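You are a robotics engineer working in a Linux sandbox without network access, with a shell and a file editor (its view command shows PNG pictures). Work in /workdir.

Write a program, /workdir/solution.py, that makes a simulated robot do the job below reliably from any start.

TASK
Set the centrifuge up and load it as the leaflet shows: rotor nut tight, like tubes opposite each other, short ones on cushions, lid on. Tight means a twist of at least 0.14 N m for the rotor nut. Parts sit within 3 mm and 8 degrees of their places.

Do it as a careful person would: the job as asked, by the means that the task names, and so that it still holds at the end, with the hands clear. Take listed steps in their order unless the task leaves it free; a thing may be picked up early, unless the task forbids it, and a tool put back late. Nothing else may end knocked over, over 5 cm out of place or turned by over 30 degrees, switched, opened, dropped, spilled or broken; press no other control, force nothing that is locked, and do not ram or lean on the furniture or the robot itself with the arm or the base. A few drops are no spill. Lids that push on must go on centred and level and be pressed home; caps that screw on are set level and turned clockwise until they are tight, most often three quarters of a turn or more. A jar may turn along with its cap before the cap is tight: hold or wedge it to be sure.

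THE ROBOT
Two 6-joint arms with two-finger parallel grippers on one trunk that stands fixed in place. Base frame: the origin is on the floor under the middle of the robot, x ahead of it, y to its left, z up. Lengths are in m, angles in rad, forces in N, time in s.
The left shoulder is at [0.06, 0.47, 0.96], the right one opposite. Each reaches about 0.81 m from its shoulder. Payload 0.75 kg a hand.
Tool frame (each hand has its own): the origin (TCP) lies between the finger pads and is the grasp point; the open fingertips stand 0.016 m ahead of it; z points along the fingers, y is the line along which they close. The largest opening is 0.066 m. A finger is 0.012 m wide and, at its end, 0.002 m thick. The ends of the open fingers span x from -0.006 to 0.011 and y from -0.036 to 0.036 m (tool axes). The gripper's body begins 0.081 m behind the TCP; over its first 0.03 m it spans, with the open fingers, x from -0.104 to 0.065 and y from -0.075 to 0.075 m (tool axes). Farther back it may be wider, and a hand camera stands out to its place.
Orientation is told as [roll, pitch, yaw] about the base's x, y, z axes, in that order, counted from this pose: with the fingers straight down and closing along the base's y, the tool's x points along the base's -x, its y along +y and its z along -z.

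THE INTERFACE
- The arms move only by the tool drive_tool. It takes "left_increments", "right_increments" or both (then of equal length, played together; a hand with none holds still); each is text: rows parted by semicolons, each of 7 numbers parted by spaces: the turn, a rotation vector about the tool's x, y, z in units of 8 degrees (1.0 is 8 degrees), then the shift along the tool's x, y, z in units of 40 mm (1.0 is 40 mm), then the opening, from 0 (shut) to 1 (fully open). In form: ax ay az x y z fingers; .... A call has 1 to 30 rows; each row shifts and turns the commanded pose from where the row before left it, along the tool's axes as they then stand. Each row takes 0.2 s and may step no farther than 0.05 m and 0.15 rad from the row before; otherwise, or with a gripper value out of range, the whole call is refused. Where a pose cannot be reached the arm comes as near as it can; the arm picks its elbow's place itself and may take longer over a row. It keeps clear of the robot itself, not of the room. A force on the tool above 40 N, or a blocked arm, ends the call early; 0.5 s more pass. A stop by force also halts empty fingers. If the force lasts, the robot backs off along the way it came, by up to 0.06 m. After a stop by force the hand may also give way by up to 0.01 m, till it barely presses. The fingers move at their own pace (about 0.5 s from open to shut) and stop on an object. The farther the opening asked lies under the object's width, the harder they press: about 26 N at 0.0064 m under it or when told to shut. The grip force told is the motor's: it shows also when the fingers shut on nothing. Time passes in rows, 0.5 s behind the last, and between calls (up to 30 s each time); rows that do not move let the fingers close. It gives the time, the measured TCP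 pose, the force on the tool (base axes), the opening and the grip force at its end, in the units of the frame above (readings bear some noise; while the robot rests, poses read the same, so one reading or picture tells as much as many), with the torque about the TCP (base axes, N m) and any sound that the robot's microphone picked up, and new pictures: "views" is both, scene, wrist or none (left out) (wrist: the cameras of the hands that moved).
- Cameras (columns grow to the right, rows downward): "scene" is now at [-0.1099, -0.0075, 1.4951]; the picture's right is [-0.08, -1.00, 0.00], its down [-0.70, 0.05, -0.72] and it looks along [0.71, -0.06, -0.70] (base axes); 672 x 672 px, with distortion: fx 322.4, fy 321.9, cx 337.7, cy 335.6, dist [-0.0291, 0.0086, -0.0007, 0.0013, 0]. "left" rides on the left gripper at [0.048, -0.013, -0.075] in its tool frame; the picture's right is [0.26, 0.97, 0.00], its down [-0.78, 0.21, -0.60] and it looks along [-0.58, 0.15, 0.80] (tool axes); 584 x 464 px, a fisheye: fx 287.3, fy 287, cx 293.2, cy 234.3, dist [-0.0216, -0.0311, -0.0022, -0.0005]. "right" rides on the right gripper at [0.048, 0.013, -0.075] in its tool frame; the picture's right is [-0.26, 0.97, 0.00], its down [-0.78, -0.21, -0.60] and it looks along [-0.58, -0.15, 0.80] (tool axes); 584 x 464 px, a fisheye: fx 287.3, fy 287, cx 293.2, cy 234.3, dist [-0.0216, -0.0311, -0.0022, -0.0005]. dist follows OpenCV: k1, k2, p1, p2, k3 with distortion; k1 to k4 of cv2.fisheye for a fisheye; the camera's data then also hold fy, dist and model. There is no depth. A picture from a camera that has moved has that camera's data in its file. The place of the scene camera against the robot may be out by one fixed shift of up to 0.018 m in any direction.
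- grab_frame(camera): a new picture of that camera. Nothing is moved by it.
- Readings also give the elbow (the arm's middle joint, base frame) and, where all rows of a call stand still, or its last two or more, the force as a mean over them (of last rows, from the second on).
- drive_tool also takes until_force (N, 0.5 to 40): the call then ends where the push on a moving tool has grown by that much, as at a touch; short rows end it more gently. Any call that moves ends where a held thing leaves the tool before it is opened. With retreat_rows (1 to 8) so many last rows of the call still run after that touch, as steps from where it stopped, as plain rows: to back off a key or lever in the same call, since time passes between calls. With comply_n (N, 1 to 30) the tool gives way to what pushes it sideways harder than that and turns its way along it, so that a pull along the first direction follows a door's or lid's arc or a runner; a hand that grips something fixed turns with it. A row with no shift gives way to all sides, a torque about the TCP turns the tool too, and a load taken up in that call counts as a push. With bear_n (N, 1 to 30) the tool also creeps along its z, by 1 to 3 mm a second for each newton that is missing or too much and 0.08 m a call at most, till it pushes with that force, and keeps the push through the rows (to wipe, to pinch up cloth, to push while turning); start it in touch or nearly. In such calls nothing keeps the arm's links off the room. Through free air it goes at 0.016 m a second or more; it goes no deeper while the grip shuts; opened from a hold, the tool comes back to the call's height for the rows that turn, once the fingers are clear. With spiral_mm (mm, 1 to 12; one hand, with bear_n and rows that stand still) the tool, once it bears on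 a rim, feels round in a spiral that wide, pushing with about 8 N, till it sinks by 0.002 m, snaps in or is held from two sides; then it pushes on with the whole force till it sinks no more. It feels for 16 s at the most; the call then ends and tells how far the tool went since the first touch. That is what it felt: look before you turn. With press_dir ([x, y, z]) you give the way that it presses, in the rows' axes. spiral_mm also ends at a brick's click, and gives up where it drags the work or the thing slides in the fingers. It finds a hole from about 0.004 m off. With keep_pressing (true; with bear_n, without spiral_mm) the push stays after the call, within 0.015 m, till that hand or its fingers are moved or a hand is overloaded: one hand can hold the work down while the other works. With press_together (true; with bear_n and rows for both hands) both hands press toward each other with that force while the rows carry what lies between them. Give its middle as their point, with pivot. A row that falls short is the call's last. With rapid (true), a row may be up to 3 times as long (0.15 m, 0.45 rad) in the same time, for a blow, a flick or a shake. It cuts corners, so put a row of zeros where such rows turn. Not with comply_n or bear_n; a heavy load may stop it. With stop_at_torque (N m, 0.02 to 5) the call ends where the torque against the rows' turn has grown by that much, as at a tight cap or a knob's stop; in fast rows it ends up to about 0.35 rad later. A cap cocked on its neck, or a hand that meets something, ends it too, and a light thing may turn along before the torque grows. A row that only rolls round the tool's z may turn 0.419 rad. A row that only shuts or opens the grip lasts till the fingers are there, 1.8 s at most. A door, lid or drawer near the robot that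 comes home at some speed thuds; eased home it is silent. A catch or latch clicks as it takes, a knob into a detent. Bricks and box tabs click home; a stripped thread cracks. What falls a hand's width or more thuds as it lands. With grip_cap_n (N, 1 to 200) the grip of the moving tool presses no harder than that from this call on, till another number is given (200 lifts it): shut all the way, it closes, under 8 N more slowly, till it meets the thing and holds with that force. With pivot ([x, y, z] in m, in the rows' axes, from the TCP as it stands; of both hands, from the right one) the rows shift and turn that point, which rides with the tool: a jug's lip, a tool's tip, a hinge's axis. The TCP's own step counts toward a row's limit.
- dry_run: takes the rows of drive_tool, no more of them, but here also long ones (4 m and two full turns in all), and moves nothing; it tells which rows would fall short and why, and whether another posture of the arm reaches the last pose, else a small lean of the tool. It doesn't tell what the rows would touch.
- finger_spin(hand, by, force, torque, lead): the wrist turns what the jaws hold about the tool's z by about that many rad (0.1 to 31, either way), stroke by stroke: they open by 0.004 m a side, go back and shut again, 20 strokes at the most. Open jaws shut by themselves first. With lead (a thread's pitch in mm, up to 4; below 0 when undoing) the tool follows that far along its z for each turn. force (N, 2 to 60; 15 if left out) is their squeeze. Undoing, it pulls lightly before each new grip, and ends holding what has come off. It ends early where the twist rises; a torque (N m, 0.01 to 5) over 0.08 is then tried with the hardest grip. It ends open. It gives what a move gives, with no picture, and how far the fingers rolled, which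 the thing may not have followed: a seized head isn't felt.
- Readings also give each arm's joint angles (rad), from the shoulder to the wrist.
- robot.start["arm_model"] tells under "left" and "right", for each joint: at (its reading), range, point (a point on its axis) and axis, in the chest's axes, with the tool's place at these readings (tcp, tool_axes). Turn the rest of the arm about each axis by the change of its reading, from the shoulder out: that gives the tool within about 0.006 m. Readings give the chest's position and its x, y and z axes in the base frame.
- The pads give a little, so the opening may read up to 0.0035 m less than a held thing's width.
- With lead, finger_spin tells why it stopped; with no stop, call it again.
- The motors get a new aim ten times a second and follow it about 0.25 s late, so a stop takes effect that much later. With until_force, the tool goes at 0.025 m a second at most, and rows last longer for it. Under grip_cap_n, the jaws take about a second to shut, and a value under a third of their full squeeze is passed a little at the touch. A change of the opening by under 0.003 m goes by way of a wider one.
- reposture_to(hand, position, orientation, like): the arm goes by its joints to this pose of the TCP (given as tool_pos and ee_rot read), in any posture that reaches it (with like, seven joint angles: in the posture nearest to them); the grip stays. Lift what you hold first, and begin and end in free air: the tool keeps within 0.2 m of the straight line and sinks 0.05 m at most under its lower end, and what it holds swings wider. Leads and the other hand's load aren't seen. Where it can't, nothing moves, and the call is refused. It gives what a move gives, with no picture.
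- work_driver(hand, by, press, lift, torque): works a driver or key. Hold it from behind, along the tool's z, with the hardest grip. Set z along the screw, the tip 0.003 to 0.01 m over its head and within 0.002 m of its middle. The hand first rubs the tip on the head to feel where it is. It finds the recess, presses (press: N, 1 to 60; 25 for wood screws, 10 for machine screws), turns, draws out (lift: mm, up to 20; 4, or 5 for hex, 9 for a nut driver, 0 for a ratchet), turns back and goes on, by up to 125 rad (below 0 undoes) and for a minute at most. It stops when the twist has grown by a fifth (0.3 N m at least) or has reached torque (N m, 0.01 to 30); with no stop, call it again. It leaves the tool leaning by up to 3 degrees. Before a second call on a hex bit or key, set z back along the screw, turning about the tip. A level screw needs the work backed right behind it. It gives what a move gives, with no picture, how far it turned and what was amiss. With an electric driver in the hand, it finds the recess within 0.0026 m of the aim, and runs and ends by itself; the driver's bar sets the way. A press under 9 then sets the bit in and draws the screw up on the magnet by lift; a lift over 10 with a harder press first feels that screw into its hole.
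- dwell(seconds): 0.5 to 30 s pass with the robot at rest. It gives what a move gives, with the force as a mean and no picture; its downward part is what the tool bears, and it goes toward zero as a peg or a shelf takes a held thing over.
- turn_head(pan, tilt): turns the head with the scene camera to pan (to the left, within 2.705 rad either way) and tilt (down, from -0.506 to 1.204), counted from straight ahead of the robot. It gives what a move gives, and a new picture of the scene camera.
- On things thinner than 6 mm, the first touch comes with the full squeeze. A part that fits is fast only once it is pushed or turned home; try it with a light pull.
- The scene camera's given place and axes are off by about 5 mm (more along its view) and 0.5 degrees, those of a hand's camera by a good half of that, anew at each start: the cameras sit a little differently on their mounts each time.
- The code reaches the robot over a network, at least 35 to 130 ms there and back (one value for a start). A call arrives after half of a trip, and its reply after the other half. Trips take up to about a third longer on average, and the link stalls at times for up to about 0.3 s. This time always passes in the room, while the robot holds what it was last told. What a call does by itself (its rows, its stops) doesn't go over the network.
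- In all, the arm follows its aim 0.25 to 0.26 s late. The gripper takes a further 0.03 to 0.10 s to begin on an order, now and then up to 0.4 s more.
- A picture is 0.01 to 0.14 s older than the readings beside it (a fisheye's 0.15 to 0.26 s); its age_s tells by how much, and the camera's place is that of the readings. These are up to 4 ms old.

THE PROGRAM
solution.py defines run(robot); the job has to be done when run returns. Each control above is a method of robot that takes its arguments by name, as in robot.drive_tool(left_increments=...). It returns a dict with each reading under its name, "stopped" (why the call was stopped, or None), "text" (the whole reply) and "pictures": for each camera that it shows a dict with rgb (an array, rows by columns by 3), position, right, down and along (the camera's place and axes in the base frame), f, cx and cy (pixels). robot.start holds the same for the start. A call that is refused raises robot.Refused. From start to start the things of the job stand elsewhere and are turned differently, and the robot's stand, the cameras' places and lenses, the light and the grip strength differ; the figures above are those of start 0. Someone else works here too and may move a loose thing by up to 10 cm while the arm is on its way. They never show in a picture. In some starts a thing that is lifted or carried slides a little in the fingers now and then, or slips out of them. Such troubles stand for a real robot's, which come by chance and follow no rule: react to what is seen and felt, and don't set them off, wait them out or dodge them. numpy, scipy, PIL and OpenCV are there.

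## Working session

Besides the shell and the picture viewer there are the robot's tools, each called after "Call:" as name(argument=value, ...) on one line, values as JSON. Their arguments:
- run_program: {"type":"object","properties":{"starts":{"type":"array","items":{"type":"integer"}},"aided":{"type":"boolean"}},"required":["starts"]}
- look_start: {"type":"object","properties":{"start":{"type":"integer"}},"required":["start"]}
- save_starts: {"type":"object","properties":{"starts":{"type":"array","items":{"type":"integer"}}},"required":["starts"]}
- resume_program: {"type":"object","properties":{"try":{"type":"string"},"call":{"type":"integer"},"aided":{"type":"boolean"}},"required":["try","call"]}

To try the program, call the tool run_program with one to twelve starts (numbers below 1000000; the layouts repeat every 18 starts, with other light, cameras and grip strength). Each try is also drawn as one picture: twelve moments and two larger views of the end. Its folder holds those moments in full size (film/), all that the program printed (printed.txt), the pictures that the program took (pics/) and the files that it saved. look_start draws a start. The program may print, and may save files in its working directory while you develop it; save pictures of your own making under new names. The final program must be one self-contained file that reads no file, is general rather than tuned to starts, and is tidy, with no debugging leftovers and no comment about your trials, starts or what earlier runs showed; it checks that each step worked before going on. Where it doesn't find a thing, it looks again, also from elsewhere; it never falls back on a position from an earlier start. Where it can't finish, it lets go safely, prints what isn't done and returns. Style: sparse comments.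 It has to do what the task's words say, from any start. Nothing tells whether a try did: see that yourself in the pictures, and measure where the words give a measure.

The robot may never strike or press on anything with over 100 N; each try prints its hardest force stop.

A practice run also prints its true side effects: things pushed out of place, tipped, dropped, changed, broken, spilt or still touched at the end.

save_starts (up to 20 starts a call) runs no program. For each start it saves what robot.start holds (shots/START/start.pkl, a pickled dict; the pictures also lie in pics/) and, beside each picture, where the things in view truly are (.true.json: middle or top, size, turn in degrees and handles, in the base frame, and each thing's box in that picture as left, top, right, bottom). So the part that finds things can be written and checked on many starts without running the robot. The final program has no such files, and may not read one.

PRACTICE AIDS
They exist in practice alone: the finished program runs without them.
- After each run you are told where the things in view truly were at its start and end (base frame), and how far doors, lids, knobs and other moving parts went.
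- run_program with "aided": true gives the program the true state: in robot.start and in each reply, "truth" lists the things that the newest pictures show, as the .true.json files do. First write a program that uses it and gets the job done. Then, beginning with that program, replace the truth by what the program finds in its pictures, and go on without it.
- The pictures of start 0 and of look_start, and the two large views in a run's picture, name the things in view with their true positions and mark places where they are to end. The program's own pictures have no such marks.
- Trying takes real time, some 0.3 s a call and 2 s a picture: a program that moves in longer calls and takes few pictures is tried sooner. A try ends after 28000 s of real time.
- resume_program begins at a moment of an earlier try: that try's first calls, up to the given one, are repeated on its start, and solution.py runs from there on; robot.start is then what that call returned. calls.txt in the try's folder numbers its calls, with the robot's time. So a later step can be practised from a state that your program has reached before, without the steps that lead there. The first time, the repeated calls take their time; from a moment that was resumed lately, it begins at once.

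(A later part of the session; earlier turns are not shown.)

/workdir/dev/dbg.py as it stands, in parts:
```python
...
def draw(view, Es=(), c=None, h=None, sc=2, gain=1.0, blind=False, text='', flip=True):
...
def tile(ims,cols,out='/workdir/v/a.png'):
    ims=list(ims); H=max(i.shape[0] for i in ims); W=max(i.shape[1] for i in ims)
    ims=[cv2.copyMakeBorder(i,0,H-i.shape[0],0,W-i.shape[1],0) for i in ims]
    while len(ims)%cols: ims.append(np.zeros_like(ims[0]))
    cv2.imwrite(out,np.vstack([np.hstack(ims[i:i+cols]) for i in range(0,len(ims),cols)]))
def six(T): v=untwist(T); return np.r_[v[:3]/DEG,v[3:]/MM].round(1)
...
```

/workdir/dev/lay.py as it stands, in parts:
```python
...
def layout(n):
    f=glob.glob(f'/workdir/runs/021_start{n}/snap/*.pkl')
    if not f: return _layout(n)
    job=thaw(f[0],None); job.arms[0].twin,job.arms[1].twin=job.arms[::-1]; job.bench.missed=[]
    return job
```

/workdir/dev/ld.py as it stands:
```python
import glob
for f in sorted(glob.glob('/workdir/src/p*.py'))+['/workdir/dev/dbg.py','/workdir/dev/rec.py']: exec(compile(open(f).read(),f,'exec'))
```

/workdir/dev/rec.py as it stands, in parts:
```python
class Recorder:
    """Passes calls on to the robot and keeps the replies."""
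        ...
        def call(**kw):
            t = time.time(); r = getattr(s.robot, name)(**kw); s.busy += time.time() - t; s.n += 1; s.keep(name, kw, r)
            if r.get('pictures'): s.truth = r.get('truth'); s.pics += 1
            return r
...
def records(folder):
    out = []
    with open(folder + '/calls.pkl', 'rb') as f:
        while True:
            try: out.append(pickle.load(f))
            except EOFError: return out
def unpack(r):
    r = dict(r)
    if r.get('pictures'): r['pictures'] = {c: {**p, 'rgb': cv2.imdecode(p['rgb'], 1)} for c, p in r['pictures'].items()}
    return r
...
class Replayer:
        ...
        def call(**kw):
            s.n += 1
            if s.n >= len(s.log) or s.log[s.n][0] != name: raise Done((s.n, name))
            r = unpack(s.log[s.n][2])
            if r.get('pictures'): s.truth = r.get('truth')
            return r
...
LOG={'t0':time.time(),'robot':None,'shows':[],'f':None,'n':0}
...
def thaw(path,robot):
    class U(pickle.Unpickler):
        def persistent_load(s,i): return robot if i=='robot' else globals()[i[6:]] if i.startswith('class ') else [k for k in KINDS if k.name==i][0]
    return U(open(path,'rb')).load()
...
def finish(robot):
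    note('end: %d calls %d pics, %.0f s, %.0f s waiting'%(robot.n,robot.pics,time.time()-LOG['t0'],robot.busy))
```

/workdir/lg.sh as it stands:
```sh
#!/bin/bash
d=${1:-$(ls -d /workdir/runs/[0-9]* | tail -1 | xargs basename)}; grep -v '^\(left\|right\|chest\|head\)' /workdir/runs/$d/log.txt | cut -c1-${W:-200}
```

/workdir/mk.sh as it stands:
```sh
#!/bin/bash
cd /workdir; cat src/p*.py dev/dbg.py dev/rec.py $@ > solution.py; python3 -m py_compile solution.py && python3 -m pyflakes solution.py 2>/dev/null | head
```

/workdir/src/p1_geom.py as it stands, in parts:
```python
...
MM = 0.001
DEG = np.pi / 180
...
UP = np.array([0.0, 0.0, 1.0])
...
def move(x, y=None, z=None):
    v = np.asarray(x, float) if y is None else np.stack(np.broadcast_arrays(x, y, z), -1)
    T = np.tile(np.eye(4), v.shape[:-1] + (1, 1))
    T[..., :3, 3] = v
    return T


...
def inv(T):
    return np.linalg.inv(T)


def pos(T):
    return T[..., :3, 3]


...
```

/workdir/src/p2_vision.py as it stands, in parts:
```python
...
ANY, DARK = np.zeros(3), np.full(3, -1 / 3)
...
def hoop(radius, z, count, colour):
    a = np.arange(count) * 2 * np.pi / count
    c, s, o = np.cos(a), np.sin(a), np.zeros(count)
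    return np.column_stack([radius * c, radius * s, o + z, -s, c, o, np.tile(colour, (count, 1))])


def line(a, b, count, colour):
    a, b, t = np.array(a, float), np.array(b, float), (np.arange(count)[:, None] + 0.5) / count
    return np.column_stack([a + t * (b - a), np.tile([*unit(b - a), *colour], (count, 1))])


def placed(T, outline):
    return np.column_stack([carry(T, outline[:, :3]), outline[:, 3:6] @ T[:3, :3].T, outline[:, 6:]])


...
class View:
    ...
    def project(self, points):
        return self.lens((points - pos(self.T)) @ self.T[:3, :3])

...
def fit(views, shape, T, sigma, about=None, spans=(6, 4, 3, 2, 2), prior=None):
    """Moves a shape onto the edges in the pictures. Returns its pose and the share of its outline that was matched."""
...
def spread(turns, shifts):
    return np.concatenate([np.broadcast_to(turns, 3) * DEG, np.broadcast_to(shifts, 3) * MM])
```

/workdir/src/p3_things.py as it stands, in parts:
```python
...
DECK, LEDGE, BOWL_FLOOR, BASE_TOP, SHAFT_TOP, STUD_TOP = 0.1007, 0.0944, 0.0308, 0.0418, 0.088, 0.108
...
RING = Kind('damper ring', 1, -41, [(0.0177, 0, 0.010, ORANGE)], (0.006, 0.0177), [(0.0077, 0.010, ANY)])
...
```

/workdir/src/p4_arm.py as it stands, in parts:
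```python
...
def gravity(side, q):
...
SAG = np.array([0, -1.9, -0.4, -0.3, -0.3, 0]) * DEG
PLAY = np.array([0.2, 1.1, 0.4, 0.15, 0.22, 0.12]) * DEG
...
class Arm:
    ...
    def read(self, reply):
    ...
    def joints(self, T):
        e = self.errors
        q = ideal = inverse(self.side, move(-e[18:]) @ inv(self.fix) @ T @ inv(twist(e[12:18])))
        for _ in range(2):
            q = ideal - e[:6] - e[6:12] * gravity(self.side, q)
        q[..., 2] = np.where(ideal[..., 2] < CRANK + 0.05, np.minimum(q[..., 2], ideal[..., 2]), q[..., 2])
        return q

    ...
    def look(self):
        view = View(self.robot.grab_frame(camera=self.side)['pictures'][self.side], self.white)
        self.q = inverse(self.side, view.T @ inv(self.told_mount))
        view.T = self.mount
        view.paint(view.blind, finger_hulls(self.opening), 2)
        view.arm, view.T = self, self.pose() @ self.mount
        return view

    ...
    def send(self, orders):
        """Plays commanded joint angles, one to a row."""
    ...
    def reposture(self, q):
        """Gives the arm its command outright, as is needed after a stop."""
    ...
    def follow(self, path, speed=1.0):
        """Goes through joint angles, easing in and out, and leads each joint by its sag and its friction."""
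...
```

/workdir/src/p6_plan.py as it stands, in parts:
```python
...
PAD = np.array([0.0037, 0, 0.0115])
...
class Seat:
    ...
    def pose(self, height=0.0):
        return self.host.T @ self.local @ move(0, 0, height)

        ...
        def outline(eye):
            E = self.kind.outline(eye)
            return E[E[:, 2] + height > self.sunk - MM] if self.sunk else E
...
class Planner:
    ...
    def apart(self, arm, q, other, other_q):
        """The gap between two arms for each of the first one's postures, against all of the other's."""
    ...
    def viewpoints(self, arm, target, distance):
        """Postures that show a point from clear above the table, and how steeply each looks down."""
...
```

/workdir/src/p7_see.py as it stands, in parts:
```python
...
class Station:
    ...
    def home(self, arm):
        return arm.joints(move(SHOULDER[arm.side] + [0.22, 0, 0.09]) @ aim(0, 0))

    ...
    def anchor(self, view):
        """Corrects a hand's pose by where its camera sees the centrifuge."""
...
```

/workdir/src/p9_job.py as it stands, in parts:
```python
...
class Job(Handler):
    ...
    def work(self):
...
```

View /workdir/v/a.png

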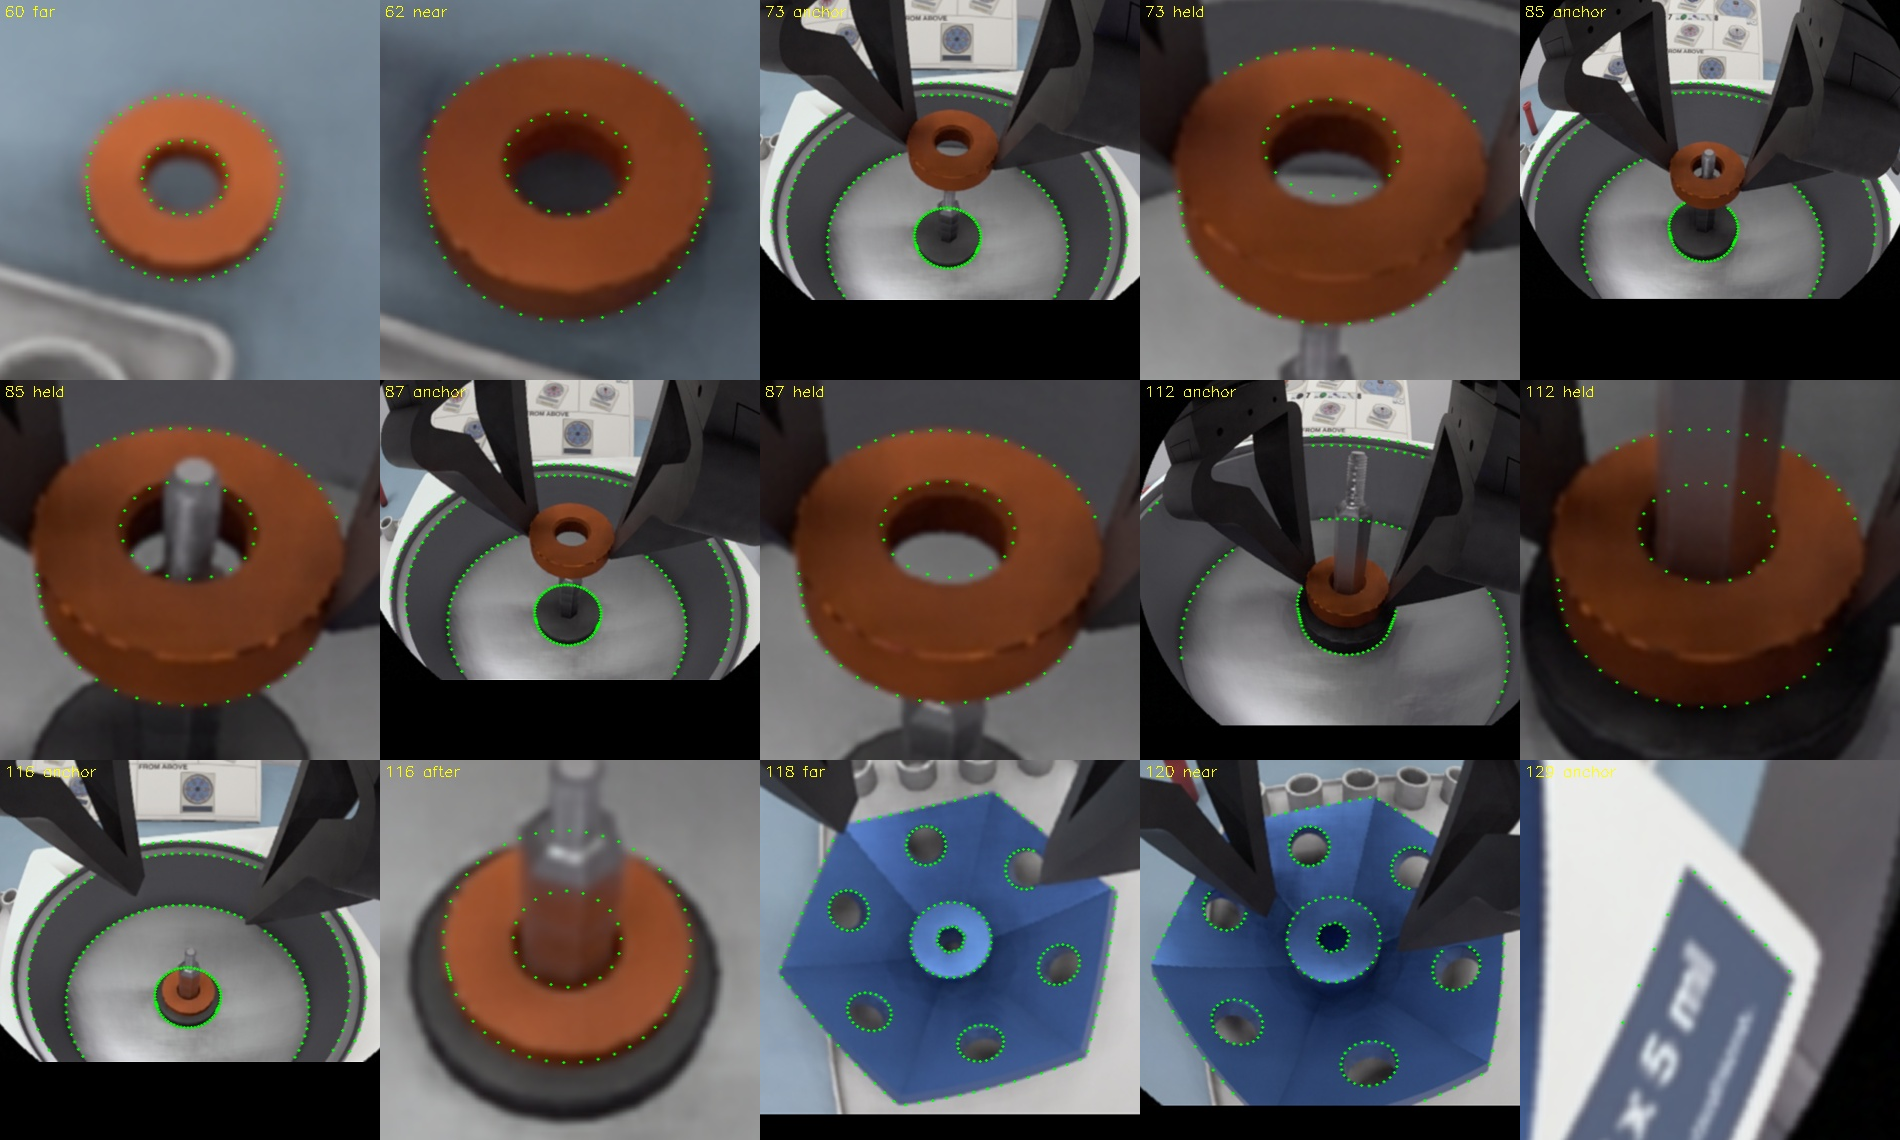

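```bash
cd /workdir; export OMP_NUM_THREADS=1 OPENBLAS_NUM_THREADS=1; sed -n '66,76p' runs/025_start6/calls.txt | cut -c1-110; cat > /tmp/t.py <<'EOF'
exec(open('/workdir/dev/ld.py').read())
job=thaw('runs/025_start6/snap/0116.pkl',None); b=job.bench; pl=job.planner; L,R=job.arms
for d in (0.27,0.32,0.38):
    q,steep=pl.viewpoints(R,pos(b.machine.T)+DECK*UP,d)
    busy=np.array([[0.79,0.74,0.92,0.11,1.46,-0.2],[0.82,0.55,1.38,-0.01,0.92,0.42]])
    ap=pl.apart(R,q,L,busy)
    print(d,len(q),steep.round(2)[:20],ap.round(3)[:20], (ap>0.05).sum())
EOF
python3 /tmp/t.py
```

```text
66 179.2 s drive_tool
67 180.4 s drive_tool
68 183.1 s drive_tool
69 188.0 s drive_tool
70 193.1 s drive_tool
71 196.2 s drive_tool
72 197.4 s drive_tool
73 197.4 s grab_frame
74 198.6 s drive_tool
75 199.4 s drive_tool
76 200.2 s drive_tool
0.27 158 [0.82 0.79 0.79 0.85 0.76 0.69 0.69 0.93 0.81 0.67 0.58 0.57 0.65 0.91 0.75 0.58 0.54 0.71 0.87 0.68] [-0.01 -0.01 -0.03 -0.01  0.01  0.   -0.01 -0.03 -0.01  0.02  0.02  0.01 -0.01 -0.01  0.01  0.03  0.02 -0.01 -0.    0.  ] 1
0.32 160 [0.82 0.79 0.79 0.85 0.76 0.69 0.69 0.93 0.81 0.67 0.58 0.57 0.65 0.91 0.75 0.58 0.54 0.87 0.68 0.63] [ 0.02  0.02 -0.   -0.01  0.04  0.04  0.02 -0.01  0.01  0.06  0.07  0.05  0.03 -0.01  0.04  0.07  0.06  0.01  0.05  0.04] 42
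0.38 147 [0.82 0.79 0.85 0.76 0.69 0.69 0.81 0.67 0.58 0.57 0.65 0.91 0.75 0.58 0.54 0.87 0.68 0.63 0.81 0.59] [0.07 0.08 0.04 0.09 0.1  0.07 0.06 0.11 0.12 0.1  0.05 0.02 0.08 0.12 0.09 0.04 0.1  0.05 0.07 0.11] 111
```

```bash
cd /workdir; export OMP_NUM_THREADS=1 OPENBLAS_NUM_THREADS=1; cat > dev/vw.py <<'EOF'
exec(open('/workdir/dev/ld.py').read())
class One:
    def __init__(s,r): s.r=r
    def grab_frame(s,camera): return unpack(s.r)
def view_at(job,R,n):
    name,kw,r=R[n]; assert name=='grab_frame',name
    arm=[a for a in job.arms if a.side==kw['camera']][0]
    prev=[x[2] for x in R[:n] if 'left_opening' in x[2]][-1]
    for a in job.arms: a.read(prev)
    arm.robot=One(r); return arm.look()
EOF
cat > /tmp/t.py <<'EOF'
exec(open('/workdir/dev/vw.py').read())
job=thaw('runs/025_start6/snap/0116.pkl',None); b=job.bench; R=records('runs/025_start6'); LOG['robot']=Replayer('runs/025_start6'); show=lambda *a:0
v=view_at(job,R,116); job.anchor(v)
T0=b.machine.T@move(0,0,BASE_TOP)
T,m=fit([v],RING.outline,T0,spread([0,0,0],[2,2,0]))
print(m,six(inv(T0)@T)); T1,m=fit([v],RING.outline,T0,spread([0,0,0],[2,2,2])); print(m,six(inv(T0)@T1))
c=v.project(pos(T0)).astype(int)
tile([draw(v,[],c=c,h=60,sc=6,gain=1.6),draw(v,[v.outline(RING.outline,T),placed(T,hoop(0.0177,0.01,40,ANY)),v.outline(machine_outline,b.machine.T)],c=c,h=60,sc=6,gain=1.6)],2)
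EOF
python3 /tmp/t.py
```

```text
  0    0   anchor left 1.0 210 [-0.  -0.   0.   0.  -0.2 -0.1]
0.6081081081081081 [ 0.   0.   0.   2.5 -0.9  0. ]
0.6081081081081081 [ 0.   0.  -0.   1.8 -0.6  2.3]
```

View /workdir/v/a.png

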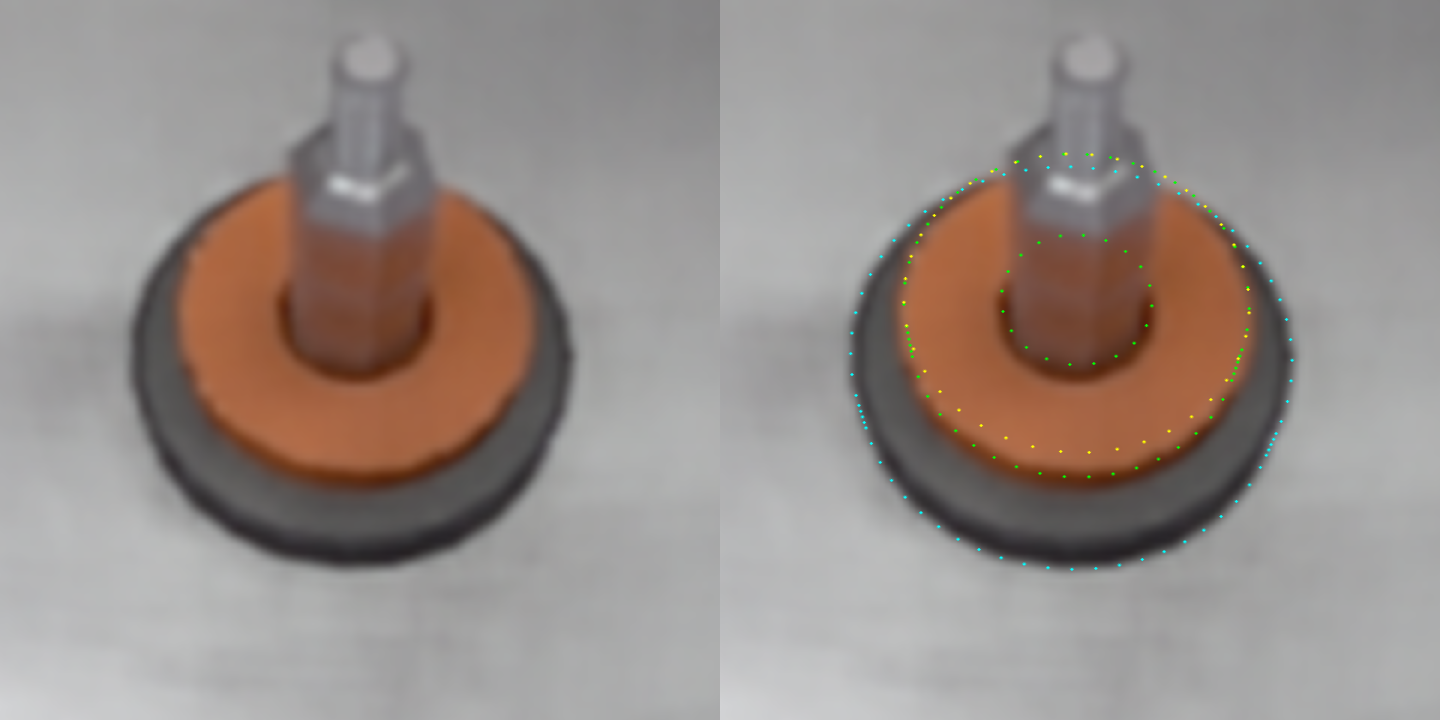

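```bash
cd /workdir; W=330 ./lg.sh 025_start4 | awk '$1>=140 && $1<=209' | grep -v "anchor" | cut -c1-330 | head -70; ./lg.sh 025_start4 | grep push | awk '{print $4,$5,$6,$7,$8,$9}' | tr '\n' ';' | cut -c1-900
```

```text
140  291    lower [-0.2  0.2  0.1 -1.   0.1 71.5] [ 4.5 -5.7  0.2] 0
141  292    lower [-0.1 -0.2 -0.   0.1  1.3 71.5] [ 2.5 -4.2 -1. ] 3
142  293    lower [-0.  -0.5  0.1  0.5  1.7 70.6] [ 3.3 -4.4  0.1] 5
143  294    lower [-0.3 -0.7  0.1 -0.  -0.1 67.1] [ 4.7 -4.9 -0.4] 3
144  294    lower [-0.3 -0.8  0.1 -0.2 -0.1 67.1] [ 3.8 -6.6  0.3] 8
145  295    lower [-0.2 -1.  -0.   0.6  0.7 67. ] [ 2.9 -3.6 -0.5] 12
146  296    lower [-0.2 -1.   0.  -0.2  0.6 65.2] [ 3.8 -4.7 -0.3] 10
147  297    lower [-0.4 -1.2 -0.4  0.1 -0.1 65.1] [ 4.6 -4.9  0.2] 15
148  298    lower [-0.3 -1.1 -0.2 -0.3  0.3 65.1] [ 2.7 -4.1 -1.6] 20
149  298    lower [-0.3 -1.1 -0.1 -0.3  0.4 65.1] [ 2.5 -3.  -0.6] 25
150  300   held 0.81 [54] [ 0.1 -1.3 -0.  -0.   0.1  0.8] to seat [ -1.6  -1.9 -75.2   0.9   0.   64.5]
150  300 blocked 0
152  302   held 0.85 [53] [ 0.2  3.5 -0.  -0.2 -0.1 -1.2] to seat [  0.2   2.1 -75.3   0.8   0.9  76. ]
153  303    lower [ 0.1  0.2  0.2 -0.3  1.7 72.3] [ 5.3 -4.9  0.1] 0
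154  304    lower [ 0.2 -0.1  0.2  1.   1.  72.3] [ 4.2 -3.2 -0.7] 4
155  305    lower [ 0.5 -0.4  0.   1.8  0.  70.3] [ 4.5 -5.3 -0.1] 5
156  305    lower [ 0.4 -0.3 -0.  -0.4 -0.8 66.7] [ 4.6 -4.6 -0.3] 3
157  306    lower [ 0.3 -0.3 -0.  -0.4 -1.1 66.8] [ 2.5 -3.8 -1. ] 3
158  307    lower [ 0.5 -0.3  0.2 -0.6 -0.3 66.4] [ 4.9 -4.6 -0.4] 3
159  307    lower [ 0.6 -0.3  0.3 -0.7 -0.3 66.4] [ 3.5 -3.8 -1. ] 7
160  308    lower [ 0.6 -0.4  0.3 -0.8 -0.3 66.5] [ 3.9 -4.1 -1.3] 7
161  309    lower [ 0.6 -0.4  0.4 -0.8 -0.3 66.5] [ 2.6 -2.8 -1.8] 7
162  310    lower [ 0.6 -0.4  0.4 -0.9 -0.3 66.6] [ 2.8 -2.5 -0.9] 12
163  311    lower [ 0.7 -0.4  0.3 -0.9  0.3 66.7] [ 3.2 -1.9 -1.6] 12
164  312    lower [ 0.9 -0.9  0.3  1.2  0.8 66.9] [ 4.  -4.1 -0.4] 16
165  312    lower [ 0.6 -0.9 -0.2  0.8 -1.  66.3] [ 2.9 -2.4 -1.7] 16
166  313    lower [ 0.7 -0.5  0.2 -0.7 -0.4 66.2] [ 1.5 -1.7 -1.2] 15
167  314    lower [ 0.7 -0.5  0.2 -0.9 -0.5 66.2] [ 1.  -0.3 -2.5] 21
168  315    lower [ 0.9 -0.6  0.7 -0.6  0.8 66.6] [ 3.  -2.9 -1. ] 25
170  321 TEXT left stopped in row 1 (left hand): it sank and bears again, or is held from two sides; the commanded pose is now the measured one ['the left tool went since the first touch: [0.0004, 0.0013, -0.016]', 'stopped in row 1 (left hand): it sank and bears again, or is held from two sides; the commanded pose is now the me
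172  322    lower [ 0.8 -1.1  0.9  2.3  2.3 50.2] [ 0.8 -1.2 -0.9] 0
173  323    lower [ 0.6 -0.8  0.3  1.2  0.7 50. ] [-1.6  2.  -2. ] 1
174  323    lower [ 0.5 -0.7  0.3  1.2  0.6 50. ] [-0.8 -0.1  0.1] 3
175  324    lower [ 0.3 -0.5 -0.2  0.3 -0.4 49.8] [-1.   0.3 -1. ] 4
176  325    lower [ 0.3 -0.5  0.2  0.1  0.  49.8] [ 0.8 -0.6 -1.3] 6
177  325    lower [ 0.4 -0.4  0.1 -0.   0.2 49.8] [-0.2 -0.8 -0.5] 7
178  326    lower [ 0.4 -0.4  0.1 -0.   0.1 49.8] [ 0.3 -0.7 -0.8] 8
179  327    lower [ 0.4 -0.4  0.1  0.   0.1 49.9] [ 0.1 -1.1 -1.3] 10
180  327    lower [ 0.4 -0.4  0.1 -0.1  0.1 49.9] [ 1.7 -2.1  0.3] 11
181  328    lower [ 0.4 -0.4  0.1 -0.2  0.1 49.9] [ 0.7 -0.8  0.1] 13
182  329    lower [ 0.4 -0.4  0.1 -0.2  0.  49.8] [ 1.3 -1.1 -0.1] 14
183  329    lower [ 0.4 -0.4  0.1 -0.3 -0.  49.8] [ 2.5 -3.  -0.8] 15
184  330    lower [ 0.4 -0.4  0.1 -0.4 -0.  49.7] [ 2.6 -2.2  0.4] 17
185  330    lower [ 0.2 -0.2  0.2 -1.1 -0.6 49.5] [-1.4  1.8 -1.5] 21
186  331    lower [ 0.2 -0.2  0.2 -1.1 -0.4 49.5] [-3.1  2.4  0.1] 21
187  332    lower [ 0.2 -0.5  0.2  0.  -0.6 50.1] [-2.3  1.5  0.7] 21
188  332    lower [ 0.2 -0.5 -0.1  0.2 -0.5 50.2] [-1.5  2.3 -0.6] 23
189  333    lower [ 0.3 -0.5 -0.1  0.5 -0.3 50.4] [-2.7  2.1 -1.1] 25
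190  334    lower [ 0.3 -0.5 -0.1  0.5 -0.2 50.5] [-1.   0.8  0. ] 27
191  335   held 0.85 [54] [ 0.4 -1.8 -0.1  0.1  0.1  0.9] to seat [ -1.3  -2.2 -75.1   0.5  -0.7  50.2]
191  335 blocked 1
193  337   held 0.87 [53] [-0.5  2.2  0.1 -0.1 -0.1 -0.7] to seat [  0.6   0.  -75.4  -0.7   2.1  76.9]
194  338    lower [ 0.1 -0.2  0.  -0.1  0.6 75. ] [-2.2  2.1  1.3] 0
195  339    lower [-0.3  0.1  0.3 -0.5  1.1 69.4] [-3.9  4.9  0.5] 0
196  340    lower [-0.5  0.  -0.2  0.5  0.4 68.9] [-4.5  4.6 -0.4] 0
197  340    lower [-0.4  0.  -0.2  0.6  0.6 69. ] [-2.5  2.4 -0.1] 0
198  341    lower [-0.4  0.  -0.2  0.8  0.6 69. ] [-2.   2.9  0.8] 0
199  342    lower [-0.4 -0.  -0.2  0.9  0.6 69. ] [-1.6  2.3  0.5] 0
200  342    lower [-0.4  0.  -0.2  0.9  0.6 68.9] [-1.6  0.4  0.3] 0
201  343    lower [-0.8  0.2 -0.3 -0.1 -0.4 68.8] [-1.8  1.4  0.2] 0
202  344    lower [-0.7  0.7 -0.3 -1.1  0.1 65.3] [-2.2  3.1 -0.4] 1
203  345    lower [-0.8  1.2 -0.2 -2.1 -0.2 60.1] [-3.1  3.7  0.6] 1
204  345    lower [-0.7  1.  -0.2 -0.3  0.6 56.3] [-0.7  2.7  1.9] 2
205  346    lower [-0.5 -0.1 -0.1  1.6  0.6 51.8] [ 1.9 -2.2  0.8] 3
206  347    lower [-0.5 -0.2 -0.1  0.8  0.5 49.1] [ 1.5 -1.3  1.9] 3
207  347    lower [-0.4 -0.3 -0.1  0.8  0.4 47.2] [ 1.3 -0.5  4.9] 5
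208  348    lower [-0.4 -0.3 -0.4  0.5  0.3 46.6] [-2.5  4.4  6.5] 9
209  349   held 0.80 [54] [ 0.  -2.1 -0.   0.1  0.   0.8] to seat [ -1.6  -2.1 -75.5   0.9  -0.8  46.6]
209  349 blocked 2
-4 1 [ 6.4 -5.6 -1.7];-3 2 [8.8 7.2 0.1] ;-1 3 [ 9.4 -7.4 0.;0 5 [8.9 5.1 0.3] ;2 4 [13. -8.5 -0.8] ;3 8 [14.2 9.8 1.7] ;4 7 [17.4 -9.5 0.6] ;7 10 [11.8 7.1 3.5] ;9 9 [ 19.5 -11.7 2.6];13 12 [10.4 5. 4.1] ;13 11 [ 20.1 -12.1 2.9];17 12 [11.3 4.9 5.8] ;19 12 [ 21.1 -10.2 4.7];22 14 [12.3 7.4 7.2] ;27 12 [16.9 -8.5 6.4] ;30 14 [12. 10.6 5.4] ;33 11 [19. -7.4 5.8] ;37 14 [10.4 9.9 5.7] ;39 11 [ 22.3 -10.2 1.7];42 14 [10.7 9.2 4.4] ;45 11 [18.7 -8.2 6.8] ;48 14 [12.5 10.6 3.8] ;49 11 [ 20.3 -10. 5.8];51 14 [13. 10.3 5. ];
```

```bash
cd /workdir; export OMP_NUM_THREADS=1 OPENBLAS_NUM_THREADS=1; cat > dev/rp.py <<'EOF'
exec(open('/workdir/dev/ld.py').read())
def replay(run,snap):
    r=Replayer('/workdir/runs/'+run,snap); LOG['robot']=r; job=thaw('/workdir/runs/%s/snap/%04d.pkl'%(run,snap),r); return job
show=lambda *a:0
snapshot=lambda *a:0
EOF
cat > /tmp/t.py <<'EOF'
exec(open('/workdir/dev/rp.py').read())
job=replay('025_start4',90)
_n=note; note=lambda *a:0
old=Arm.nudge
def nudge(s,point,goal,leeway):
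    o,q,t=s.order.copy(),s.q.copy(),s.taut.copy(); miss=six(inv(s.pose()@point)@goal)
    r=old(s,point,goal,leeway)
    if 139<LOG['robot'].n<192: print(LOG['robot'].n,'miss',miss,'taut',t.round(1)[:5],'cmd',((s.order-o)/DEG).round(2)[:5],'did',((s.q-q)/DEG).round(2)[:5],'defl',((s.order-s.q-SAG*gravity(s.side,s.q))/PLAY).round(1)[:5])
    if LOG['robot'].n>185: raise Done
    return r
Arm.nudge=nudge
try: job.work()
except Done: pass
EOF
python3 /tmp/t.py | sed 's/  */ /g'
```

```text
the damper ring does not sit right
141 miss [ 0.2 -0.2 -0.1 0.8 -0.1 -3.3] taut [-1. -1. 1. 1. -1.] cmd [ 0. 0. 0.53 0.09 -0.94] did [-0.12 -0.02 0.07 0.09 -0.49] defl [ 0.1 -1.2 1.6 0.1 -2.4]
142 miss [ 0.1 0.2 0. -0.1 -1. -3.3] taut [-0.4 -1. 1. 1. -1. ] cmd [ 0. 0. 0.49 0.23 -0.63] did [-0.02 -0.01 0.24 0.02 -0.49] defl [ 0.2 -1.1 2.3 1.5 -3.1]
143 miss [ 0. 0.5 -0.1 -0.4 -1.3 -2.4] taut [-0.3 -1. 1. 1. -1. ] cmd [ 0. 0. 0.32 0.26 -0.28] did [ 0.01 -0.05 0.83 0.42 -0.92] defl [ 0.1 -1.1 1. 0.4 -0.2]
144 miss [ 0.3 0.7 -0.1 -0. 0.1 -5. ] taut [-0.3 -0.9 1. 1. -1. ] cmd [-0. 0. 0.03 -0.01 -0. ] did [-0.01 -0.03 0.05 0.04 -0.02] defl [ 0.2 -1.1 1. 0.1 -0.1]
145 miss [ 0.3 0.8 -0.1 0.1 0.1 -5. ] taut [-0.3 -0.9 1. 0.7 -1. ] cmd [ 0. 0. 0.64 -0.01 -0.98] did [-0.06 0.01 0.02 0.02 -0.3 ] defl [ 0.5 -1.1 2.5 -0.1 -3.2]
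146 miss [ 0.2 1. 0. -0.4 -0.5 0. ] taut [ 0. -0.9 1. 0.5 -1. ] cmd [0.01 0. 0.09 0.05 0.04] did [-0.01 -0.01 0.4 -0. -0.39] defl [ 0.6 -1.1 1.8 0.2 -1.2]
147 miss [ 0.2 1. -0. 0. -0.4 -6. ] taut [ 0.1 -0.9 1. 0.9 1. ] cmd [ 0.01 0.02 0.06 0.07 -0.04] did [-0.02 -0.03 0.1 0.28 -0.13] defl [ 0.8 -1. 1.7 -1.2 -0.8]
148 miss [ 0.4 1.2 0.4 -0.2 0.1 -6. ] taut [ 0.3 -0.9 1. 1. 1. ] cmd [ 0. 0.02 0.06 -0.19 -0.06] did [-0.01 0. -0. -0.15 0.04] defl [ 0.8 -1. 1.8 -1.5 -1.3]
149 miss [ 0.3 1.1 0.2 0.1 -0.2 -6. ] taut [ 0.3 -0.8 1. 0.7 0.6] cmd [ 0.05 0.02 0.08 -0. -0.24] did [-0. -0.01 0.01 -0.01 0. ] defl [ 1.1 -1. 2. -1.4 -2.3]
154 miss [-0.1 -0.2 -0.2 0.2 -1.3 -4. ] taut [ 1. -1. 1. -1. -1.] cmd [ 0.13 0. 0.67 0. -0.97] did [ 0.14 -0.07 0.14 -0.03 -0.46] defl [ 1.6 -1.2 2.8 0.5 -3.6]
155 miss [-0.2 0.1 -0.2 -0.8 -0.8 -4.1] taut [ 1. -0.9 1. -0.8 -1. ] cmd [ 0.05 0. 0.63 0. -0.74] did [ 0.19 -0.02 0.5 -0.15 -0.88] defl [ 0.9 -1.2 3.1 1.5 -3. ]
156 miss [-0.5 0.4 -0. -1.4 -0. -2.1] taut [ 1. -0.9 1. 0.2 -1. ] cmd [-0. 0. 0.25 -0.17 -0.09] did [ 0. -0.04 0.82 0.01 -0.6 ] defl [ 0.8 -1.2 1.7 0.3 -0.6]
157 miss [-0.4 0.3 0. 0.3 0.6 -0. ] taut [ 1. -0.9 1. -1. -1. ] cmd [-0. 0. -0. -0.11 -0.1 ] did [-0. -0.02 0.01 0.12 0.02] defl [ 0.9 -1.2 1.7 -1.2 -1.2]
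158 miss [-0.3 0.3 0. 0.3 0.9 -0. ] taut [ 1. -0.9 1. -1. -1. ] cmd [-0. 0. -0. -0.18 -0.12] did [-0. -0.01 0.11 -0.27 -0.2 ] defl [ 0.9 -1.2 1.4 -0.6 -0.8]
159 miss [-0.5 0.3 -0.2 0.4 0.1 -5. ] taut [ 1. -0.9 0.7 -1. -1. ] cmd [ 0. 0. 0. 0. -0.08] did [ 0.01 -0.04 0.07 -0.05 -0.05] defl [ 0.8 -1.1 1.2 -0.2 -1. ]
160 miss [-0.6 0.3 -0.3 0.6 0.2 -0. ] taut [ 1. -0.8 0.5 -0.7 -1. ] cmd [ 0. 0. -0. 0. -0.11] did [ 0. -0.03 0.05 0. -0.05] defl [ 0.8 -1.1 1.1 -0.2 -1.3]
161 miss [-0.6 0.4 -0.3 0.6 0.2 -0. ] taut [ 1. -0.8 0.4 -0.7 -1. ] cmd [ 0. 0. -0. 0. -0.12] did [ 0. -0. 0. -0.01 -0. ] defl [ 0.8 -1.1 1.1 -0.2 -1.8]
162 miss [-0.6 0.4 -0.4 0.6 0.2 -5. ] taut [ 1. -0.8 0.4 -0.6 -1. ] cmd [ 0. 0.01 0. 0. -0.11] did [-0. -0.04 0.04 0. -0.02] defl [ 0.8 -1. 1. -0.2 -2.2]
163 miss [-0.6 0.4 -0.4 0.6 0.2 -0. ] taut [ 1. -0.7 0.3 -0.6 -1. ] cmd [ 0. 0. -0. 0. -0.13] did [-0.01 -0. -0.02 -0.13 -0.02] defl [ 0.9 -1. 1.1 0.7 -2.7]
164 miss [-0.7 0.4 -0.3 0.6 -0.3 -5. ] taut [ 1. -0.7 0.4 0.3 -1. ] cmd [-0. 0.01 0. 0.18 -0.08] did [ 0.03 -0.02 0.07 -0.02 -0.66] defl [ 0.7 -1. 0.9 2.1 -0. ]
165 miss [-0.9 0.9 -0.3 -0.9 -0.6 0. ] taut [ 0.8 -0.7 0.2 1. -1. ] cmd [-0. 0. 0. 0.08 0.42] did [ 0.01 -0.01 0.13 0.46 0.06] defl [ 0.7 -1. 0.5 -0.5 1.6]
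166 miss [-0.6 0.9 0.2 -0.6 0.7 0. ] taut [ 0.8 -0.7 -0.2 1. 0.6] cmd [-0. 0. -0. -0.35 0.13] did [ 0.01 -0.02 0.01 -0.38 0.32] defl [ 0.6 -1. 0.5 -0.3 0.7]
167 miss [-0.7 0.5 -0.2 0.5 0.2 -6. ] taut [ 0.7 -0.7 -0.2 -1. 1. ] cmd [-0. 0.06 -0. -0. -0.28] did [ 0. -0.01 0. -0.01 0.05] defl [ 0.6 -0.9 0.5 -0.2 -0.8]
168 miss [-0.7 0.5 -0.2 0.6 0.3 -5. ] taut [ 0.7 -0.6 -0.2 -1. -0.5] cmd [-0. 0.04 0. -0. -0.18] did [-0.03 -0.03 -0.02 -0.26 -0.15] defl [ 0.7 -0.9 0.6 1.5 -0.9]
173 miss [-0.8 1.1 -0.9 -1.8 -1.7 -1.9] taut [0. 0. 0. 0. 0.] cmd [-0. 0. 0. 0.36 0.63] did [ 0.04 -0.03 0.05 0.27 0.36] defl [-0.4 0. -0.1 0.2 0.6]
174 miss [-0.6 0.8 -0.3 -0.9 -0.5 -1.8] taut [-0.2 0. -0.1 1. 1. ] cmd [-0. 0. 0. 0.05 0.25] did [-0.02 0.01 -0.03 0.06 0.06] defl [-0.3 0. -0. 0.2 1.5]
175 miss [-0.5 0.7 -0.3 -0.9 -0.5 -1.8] taut [-0.1 0. -0. 1. 1. ] cmd [-0. 0. 0. 0.04 0.25] did [-0.02 0.01 -0. 0.27 0.32] defl [-0.2 0. 0. -1.3 1.2]
176 miss [-0.3 0.5 0.2 -0.2 0.3 -1.6] taut [ 0. 0. -0. 1. 1.] cmd [-0. 0. 0. -0.07 0.04] did [-0.01 -0. 0. -0.13 0. ] defl [-0.1 0. -0. -0.9 1.4]
177 miss [-0.3 0.5 -0.2 -0.1 -0. -1.6] taut [ 0. 0. -0. 1. 1.] cmd [-0. 0. 0. 0. 0.04] did [-0. -0.01 0.01 -0.06 -0. ] defl [-0.1 0. -0. -0.5 1.5]
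178 miss [-0.4 0.4 -0.1 -0. -0.2 -1.6] taut [ 0. 0. -0.1 1. 1. ] cmd [-0. 0. 0. 0.05 0.03] did [ 0.01 -0. 0.01 0. 0. ] defl [-0.2 0. -0.1 -0.2 1.7]
179 miss [-0.4 0.4 -0.1 0. -0.1 -1.6] taut [ 0. 0. -0.1 1. 1. ] cmd [-0. 0. 0. 0.03 0.02] did [ 0.01 0. -0.02 -0. 0.02] defl [-0.2 0. -0. 0.1 1.7]
180 miss [-0.4 0.4 -0.1 -0. -0.1 -1.7] taut [-0. 0. -0. 1. 1.] cmd [-0. 0. 0. 0.02 0.03] did [-0.01 -0.01 0.01 -0. 0. ] defl [-0.2 0. -0. 0.2 1.8]
181 miss [-0.4 0.4 -0.1 0. -0.1 -1.7] taut [-0. 0. -0.1 1. 1. ] cmd [-0. 0. 0. 0.03 0.02] did [ 0. -0.01 0.02 0. 0.01] defl [-0.2 0. -0.1 0.5 1.8]
182 miss [-0.4 0.4 -0.1 0.1 -0.1 -1.7] taut [-0. 0. -0.1 1. 1. ] cmd [-0. 0. 0. 0.03 -0. ] did [ 0. -0.01 0.04 0. -0.04] defl [-0.2 0.1 -0.2 0.7 2. ]
183 miss [-0.4 0.4 -0.1 0.2 -0. -1.6] taut [-0. 0.1 -0.2 1. 1. ] cmd [-0. 0. -0. 0.03 -0. ] did [ 0. -0.01 0.02 0. 0.01] defl [-0.2 0.1 -0.2 0.9 2. ]
184 miss [-0.4 0.4 -0.1 0.2 -0. -1.6] taut [-0. 0.1 -0.3 1. 1. ] cmd [-0. 0. -0. 0.03 -0. ] did [ 0. -0. 0.02 0. 0. ] defl [-0.2 0.1 -0.3 1.1 1.9]
185 miss [-0.4 0.4 -0.1 0.3 0. -5. ] taut [-0. 0.1 -0.3 1. 1. ] cmd [-0. 0.29 -0. 0.03 -0.16] did [-0.01 0.01 0. 0.14 0.2 ] defl [-0.1 0.3 -0.3 0.4 0.3]
186 miss [-0.2 0.2 -0.2 0.8 0.5 -0. ] taut [ 0. 0.3 -0.3 1. -0.7] cmd [-0. 0. -0.01 -0. -0.22] did [-0.01 0. -0.01 -0.03 -0.01] defl [-0.1 0.3 -0.3 0.5 -0.7]
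```

```bash
cd /workdir; export OMP_NUM_THREADS=1 OPENBLAS_NUM_THREADS=1; cat > /tmp/t.py <<'EOF'
exec(open('/workdir/dev/rp.py').read())
note=lambda *a:0
old=Arm.nudge; D=[]
def nudge(s,point,goal,leeway):
    o,q=s.order.copy(),s.q.copy()
    r=old(s,point,goal,leeway)
    g=SAG*gravity(s.side,s.q)
    D.append((run,LOG['robot'].n,(o-q-g)/DEG,(s.order-q-g)/DEG,(s.order-s.q-g)/DEG))
    return r
Arm.nudge=nudge
for run,snap in (('025_start4',90),('025_start6',58)):
    job=replay(run,snap)
    if snap==58: job.seats['room']=1
    try: job.work()
    except (Done,ValueError): pass
pickle.dump(D,open('/tmp/D.pkl','wb'))
im=np.full((900,1500,3),255,np.uint8)
for j in range(6):
    ox,oy=250+500*(j%3),225+450*(j//3); sc=100 if j in(1,2) else 200
    cv2.line(im,(ox-240,oy),(ox+240,oy),(0,0,0)); cv2.line(im,(ox,oy-215),(ox,oy+215),(0,0,0)); cv2.putText(im,'q%d grid 0.5deg'%(j+1),(ox-240,oy-200),0,0.6,(0,0,0))
    for k in range(-4,5): cv2.line(im,(ox+int(k*sc/2),oy-215),(ox+int(k*sc/2),oy+215),(220,220,220)); cv2.line(im,(ox-240,oy+int(k*sc/2)),(ox+240,oy+int(k*sc/2)),(220,220,220))
    for run,n,a,b,c in D:
        cv2.circle(im,(int(ox+b[j]*sc),int(oy-c[j]*sc)),2,(0,0,255) if run.endswith('4') else (255,0,0),-1)
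cv2.imwrite('/workdir/v/a.png',im)
EOF
python3 /tmp/t.py | tail -1
```

```text
the centrifuge was lost from sight
```

View /workdir/v/a.png

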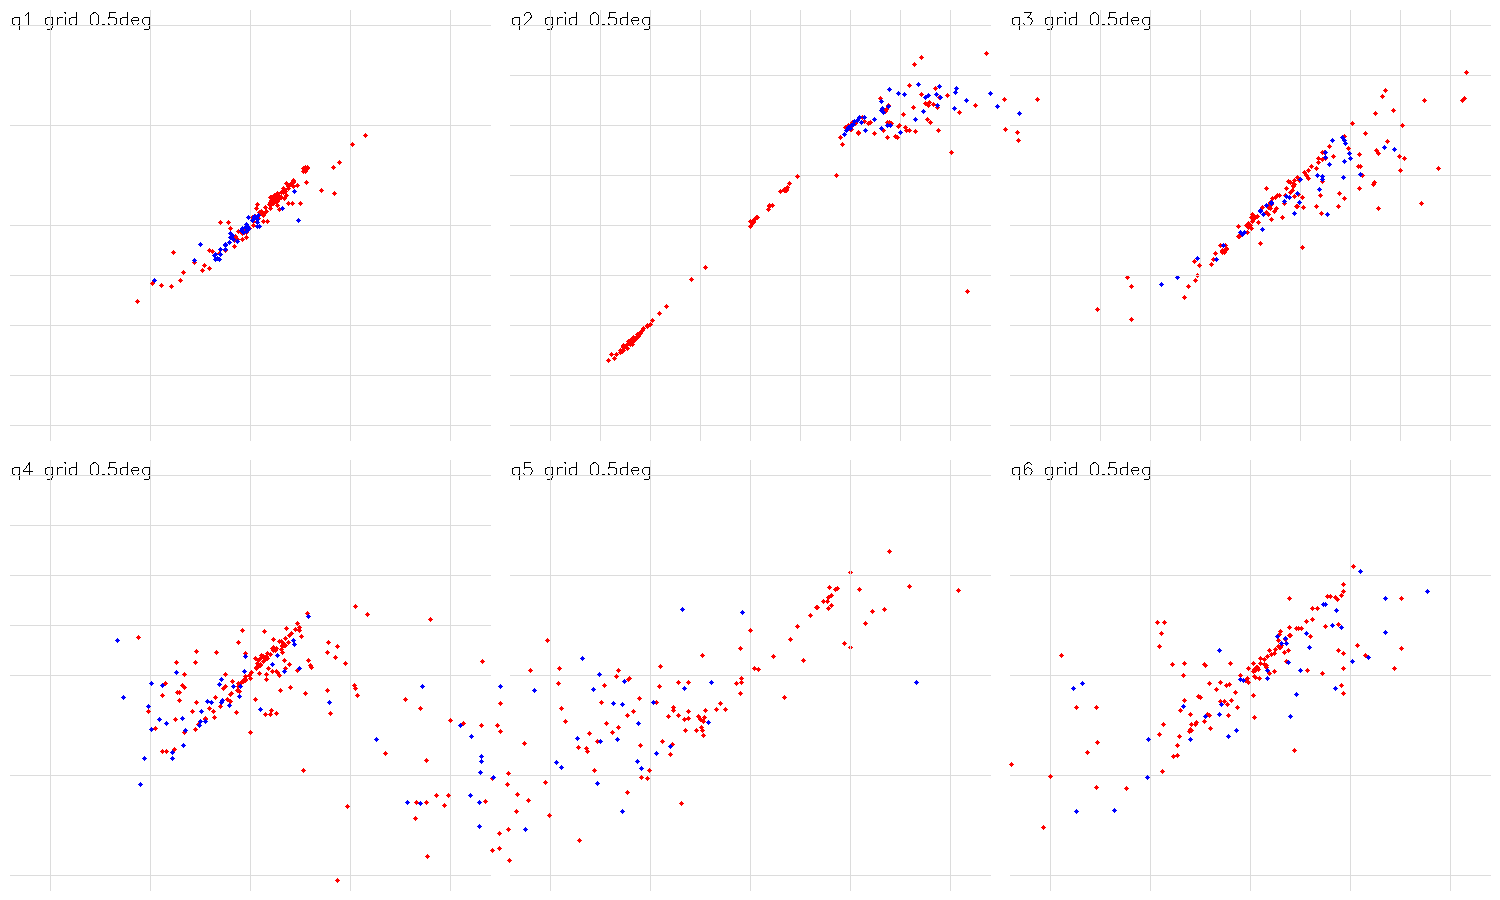

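```bash
cd /workdir; cat > dev/x10.py <<'EOF'
def run(robot):
    robot = Recorder(robot); LOG['robot']=robot; job = Job(robot); arm=job.arms[0]; out=[]; rng=np.random.default_rng(1)
    for a in job.arms: a.reposture(job.home(a))
    q0=np.array([0.87,0.5,1.13,0.1,1.34,-0.13]); arm.follow([q0])
    K=np.array([0.6,1.6,1.2,0.6,0.8,0.5])*DEG
    pats={'A':None,'B':None,'C':[1,-0.85,0.7,-0.55,0.4,-0.25,0.1,0,0],'D':[1,1,-0.7,-0.7,0.45,0.45,-0.25,-0.25,0,0],'E':[2,-1.8,1.6,-1.4,1.2,-1,0.8,-0.6,0.4,-0.2,0,0]}
    for name,pat in pats.items():
        arm.follow([q0-[0,0.05,0.05,0,0,0]]); arm.follow([q0]); T0=arm.pose()
        for i in range(14):
            goal=move(rng.normal(0,0.7*MM),rng.normal(0,0.7*MM),-0.004*(i+1))@T0; q=arm.joints(goal); base=q+SAG*gravity(arm.side,q); qb=arm.q.copy()
            if pat is None:
                o=base+np.sign(q-arm.q)*PLAY
                arm.send([o] if name=='A' else list(np.linspace(arm.order,o,4)[1:])+[o,o])
            else: arm.send([base+k*K*np.array([1,1,-1,1,-1,1]) for k in pat])
            qs=[arm.q.copy()]
            for s in ((0.5,0.5,1.0) if name=='A' else (0.5,)):
                arm.call('dwell',seconds=s); qs.append(arm.q.copy())
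            out.append((name,q,qb,qs,[pos(arm.pose(x)@move(PAD))-pos(goal@move(PAD)) for x in qs]))
    pickle.dump(out,open('x10.pkl','wb')); finish(robot)
EOF
./mk.sh dev/x10.py
```

```text
(no output)
```

Call:
run_program(starts=[4], aided=true)

```text
start 4: the program ran to its end; ended at 277 s after 181 calls; force stops 0; side effects: none; picture: runs/026_start4/film.png
truly, at the start (base frame, m): centrifuge middle [0.415, 0.069, 0.794], turned -87.0 degrees; damper ring middle [0.4, 0.561, 0.745], turned -174.0 degrees; rotor middle [0.449, 0.376, 0.767], turned 175.0 degrees; tube sleeve middle [0.653, 0.302, 0.773], turned 148.0 degrees; yellow-capped tube middle [0.563, -0.148, 0.785], turned -89.0 degrees; tube sleeve middle [0.763, 0.432, 0.773], turned -41.0 degrees; purple-capped tube middle [0.565, -0.268, 0.785], turned -89.0 degrees; tube sleeve middle [0.639, 0.18, 0.773], turned -163.0 degrees; tube cushion middle [0.293, 0.425, 0.754], turned 20.0 degrees; short green-capped tube middle [0.627, -0.286, 0.771], turned 33.0 degrees; tube sleeve middle [0.651, -0.016, 0.773], turned 33.0 degrees; yellow-capped tube middle [0.564, -0.228, 0.785], turned -89.0 degrees; tube sleeve middle [0.269, 0.373, 0.773], turned -163.0 degrees; purple-capped tube middle [0.563, -0.188, 0.785], turned -89.0 degrees; tube sleeve middle [0.661, 0.356, 0.773], turned 130.0 degrees; tube cushion middle [0.469, 0.22, 0.75], turned -77.0 degrees
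truly, at the end (base frame, m): centrifuge middle [0.415, 0.069, 0.794], turned -87.0 degrees; damper ring middle [0.4, 0.561, 0.745], turned -174.0 degrees; rotor middle [0.449, 0.376, 0.767], turned 175.0 degrees; tube sleeve middle [0.653, 0.302, 0.773], turned 148.0 degrees; yellow-capped tube middle [0.563, -0.148, 0.785], turned -89.0 degrees; tube sleeve middle [0.763, 0.432, 0.773], turned -41.0 degrees; purple-capped tube middle [0.565, -0.268, 0.785], turned -89.0 degrees; tube sleeve middle [0.639, 0.18, 0.773], turned -163.0 degrees; tube cushion middle [0.293, 0.425, 0.754], turned 20.0 degrees; short green-capped tube middle [0.627, -0.286, 0.771], turned 33.0 degrees; tube sleeve middle [0.651, -0.016, 0.773], turned 33.0 degrees; yellow-capped tube middle [0.564, -0.228, 0.785], turned -89.0 degrees; tube sleeve middle [0.269, 0.373, 0.773], turned -163.0 degrees; purple-capped tube middle [0.563, -0.188, 0.785], turned -89.0 degrees; tube sleeve middle [0.661, 0.356, 0.773], turned 130.0 degrees; tube cushion middle [0.469, 0.22, 0.75], turned -77.0 degrees
```

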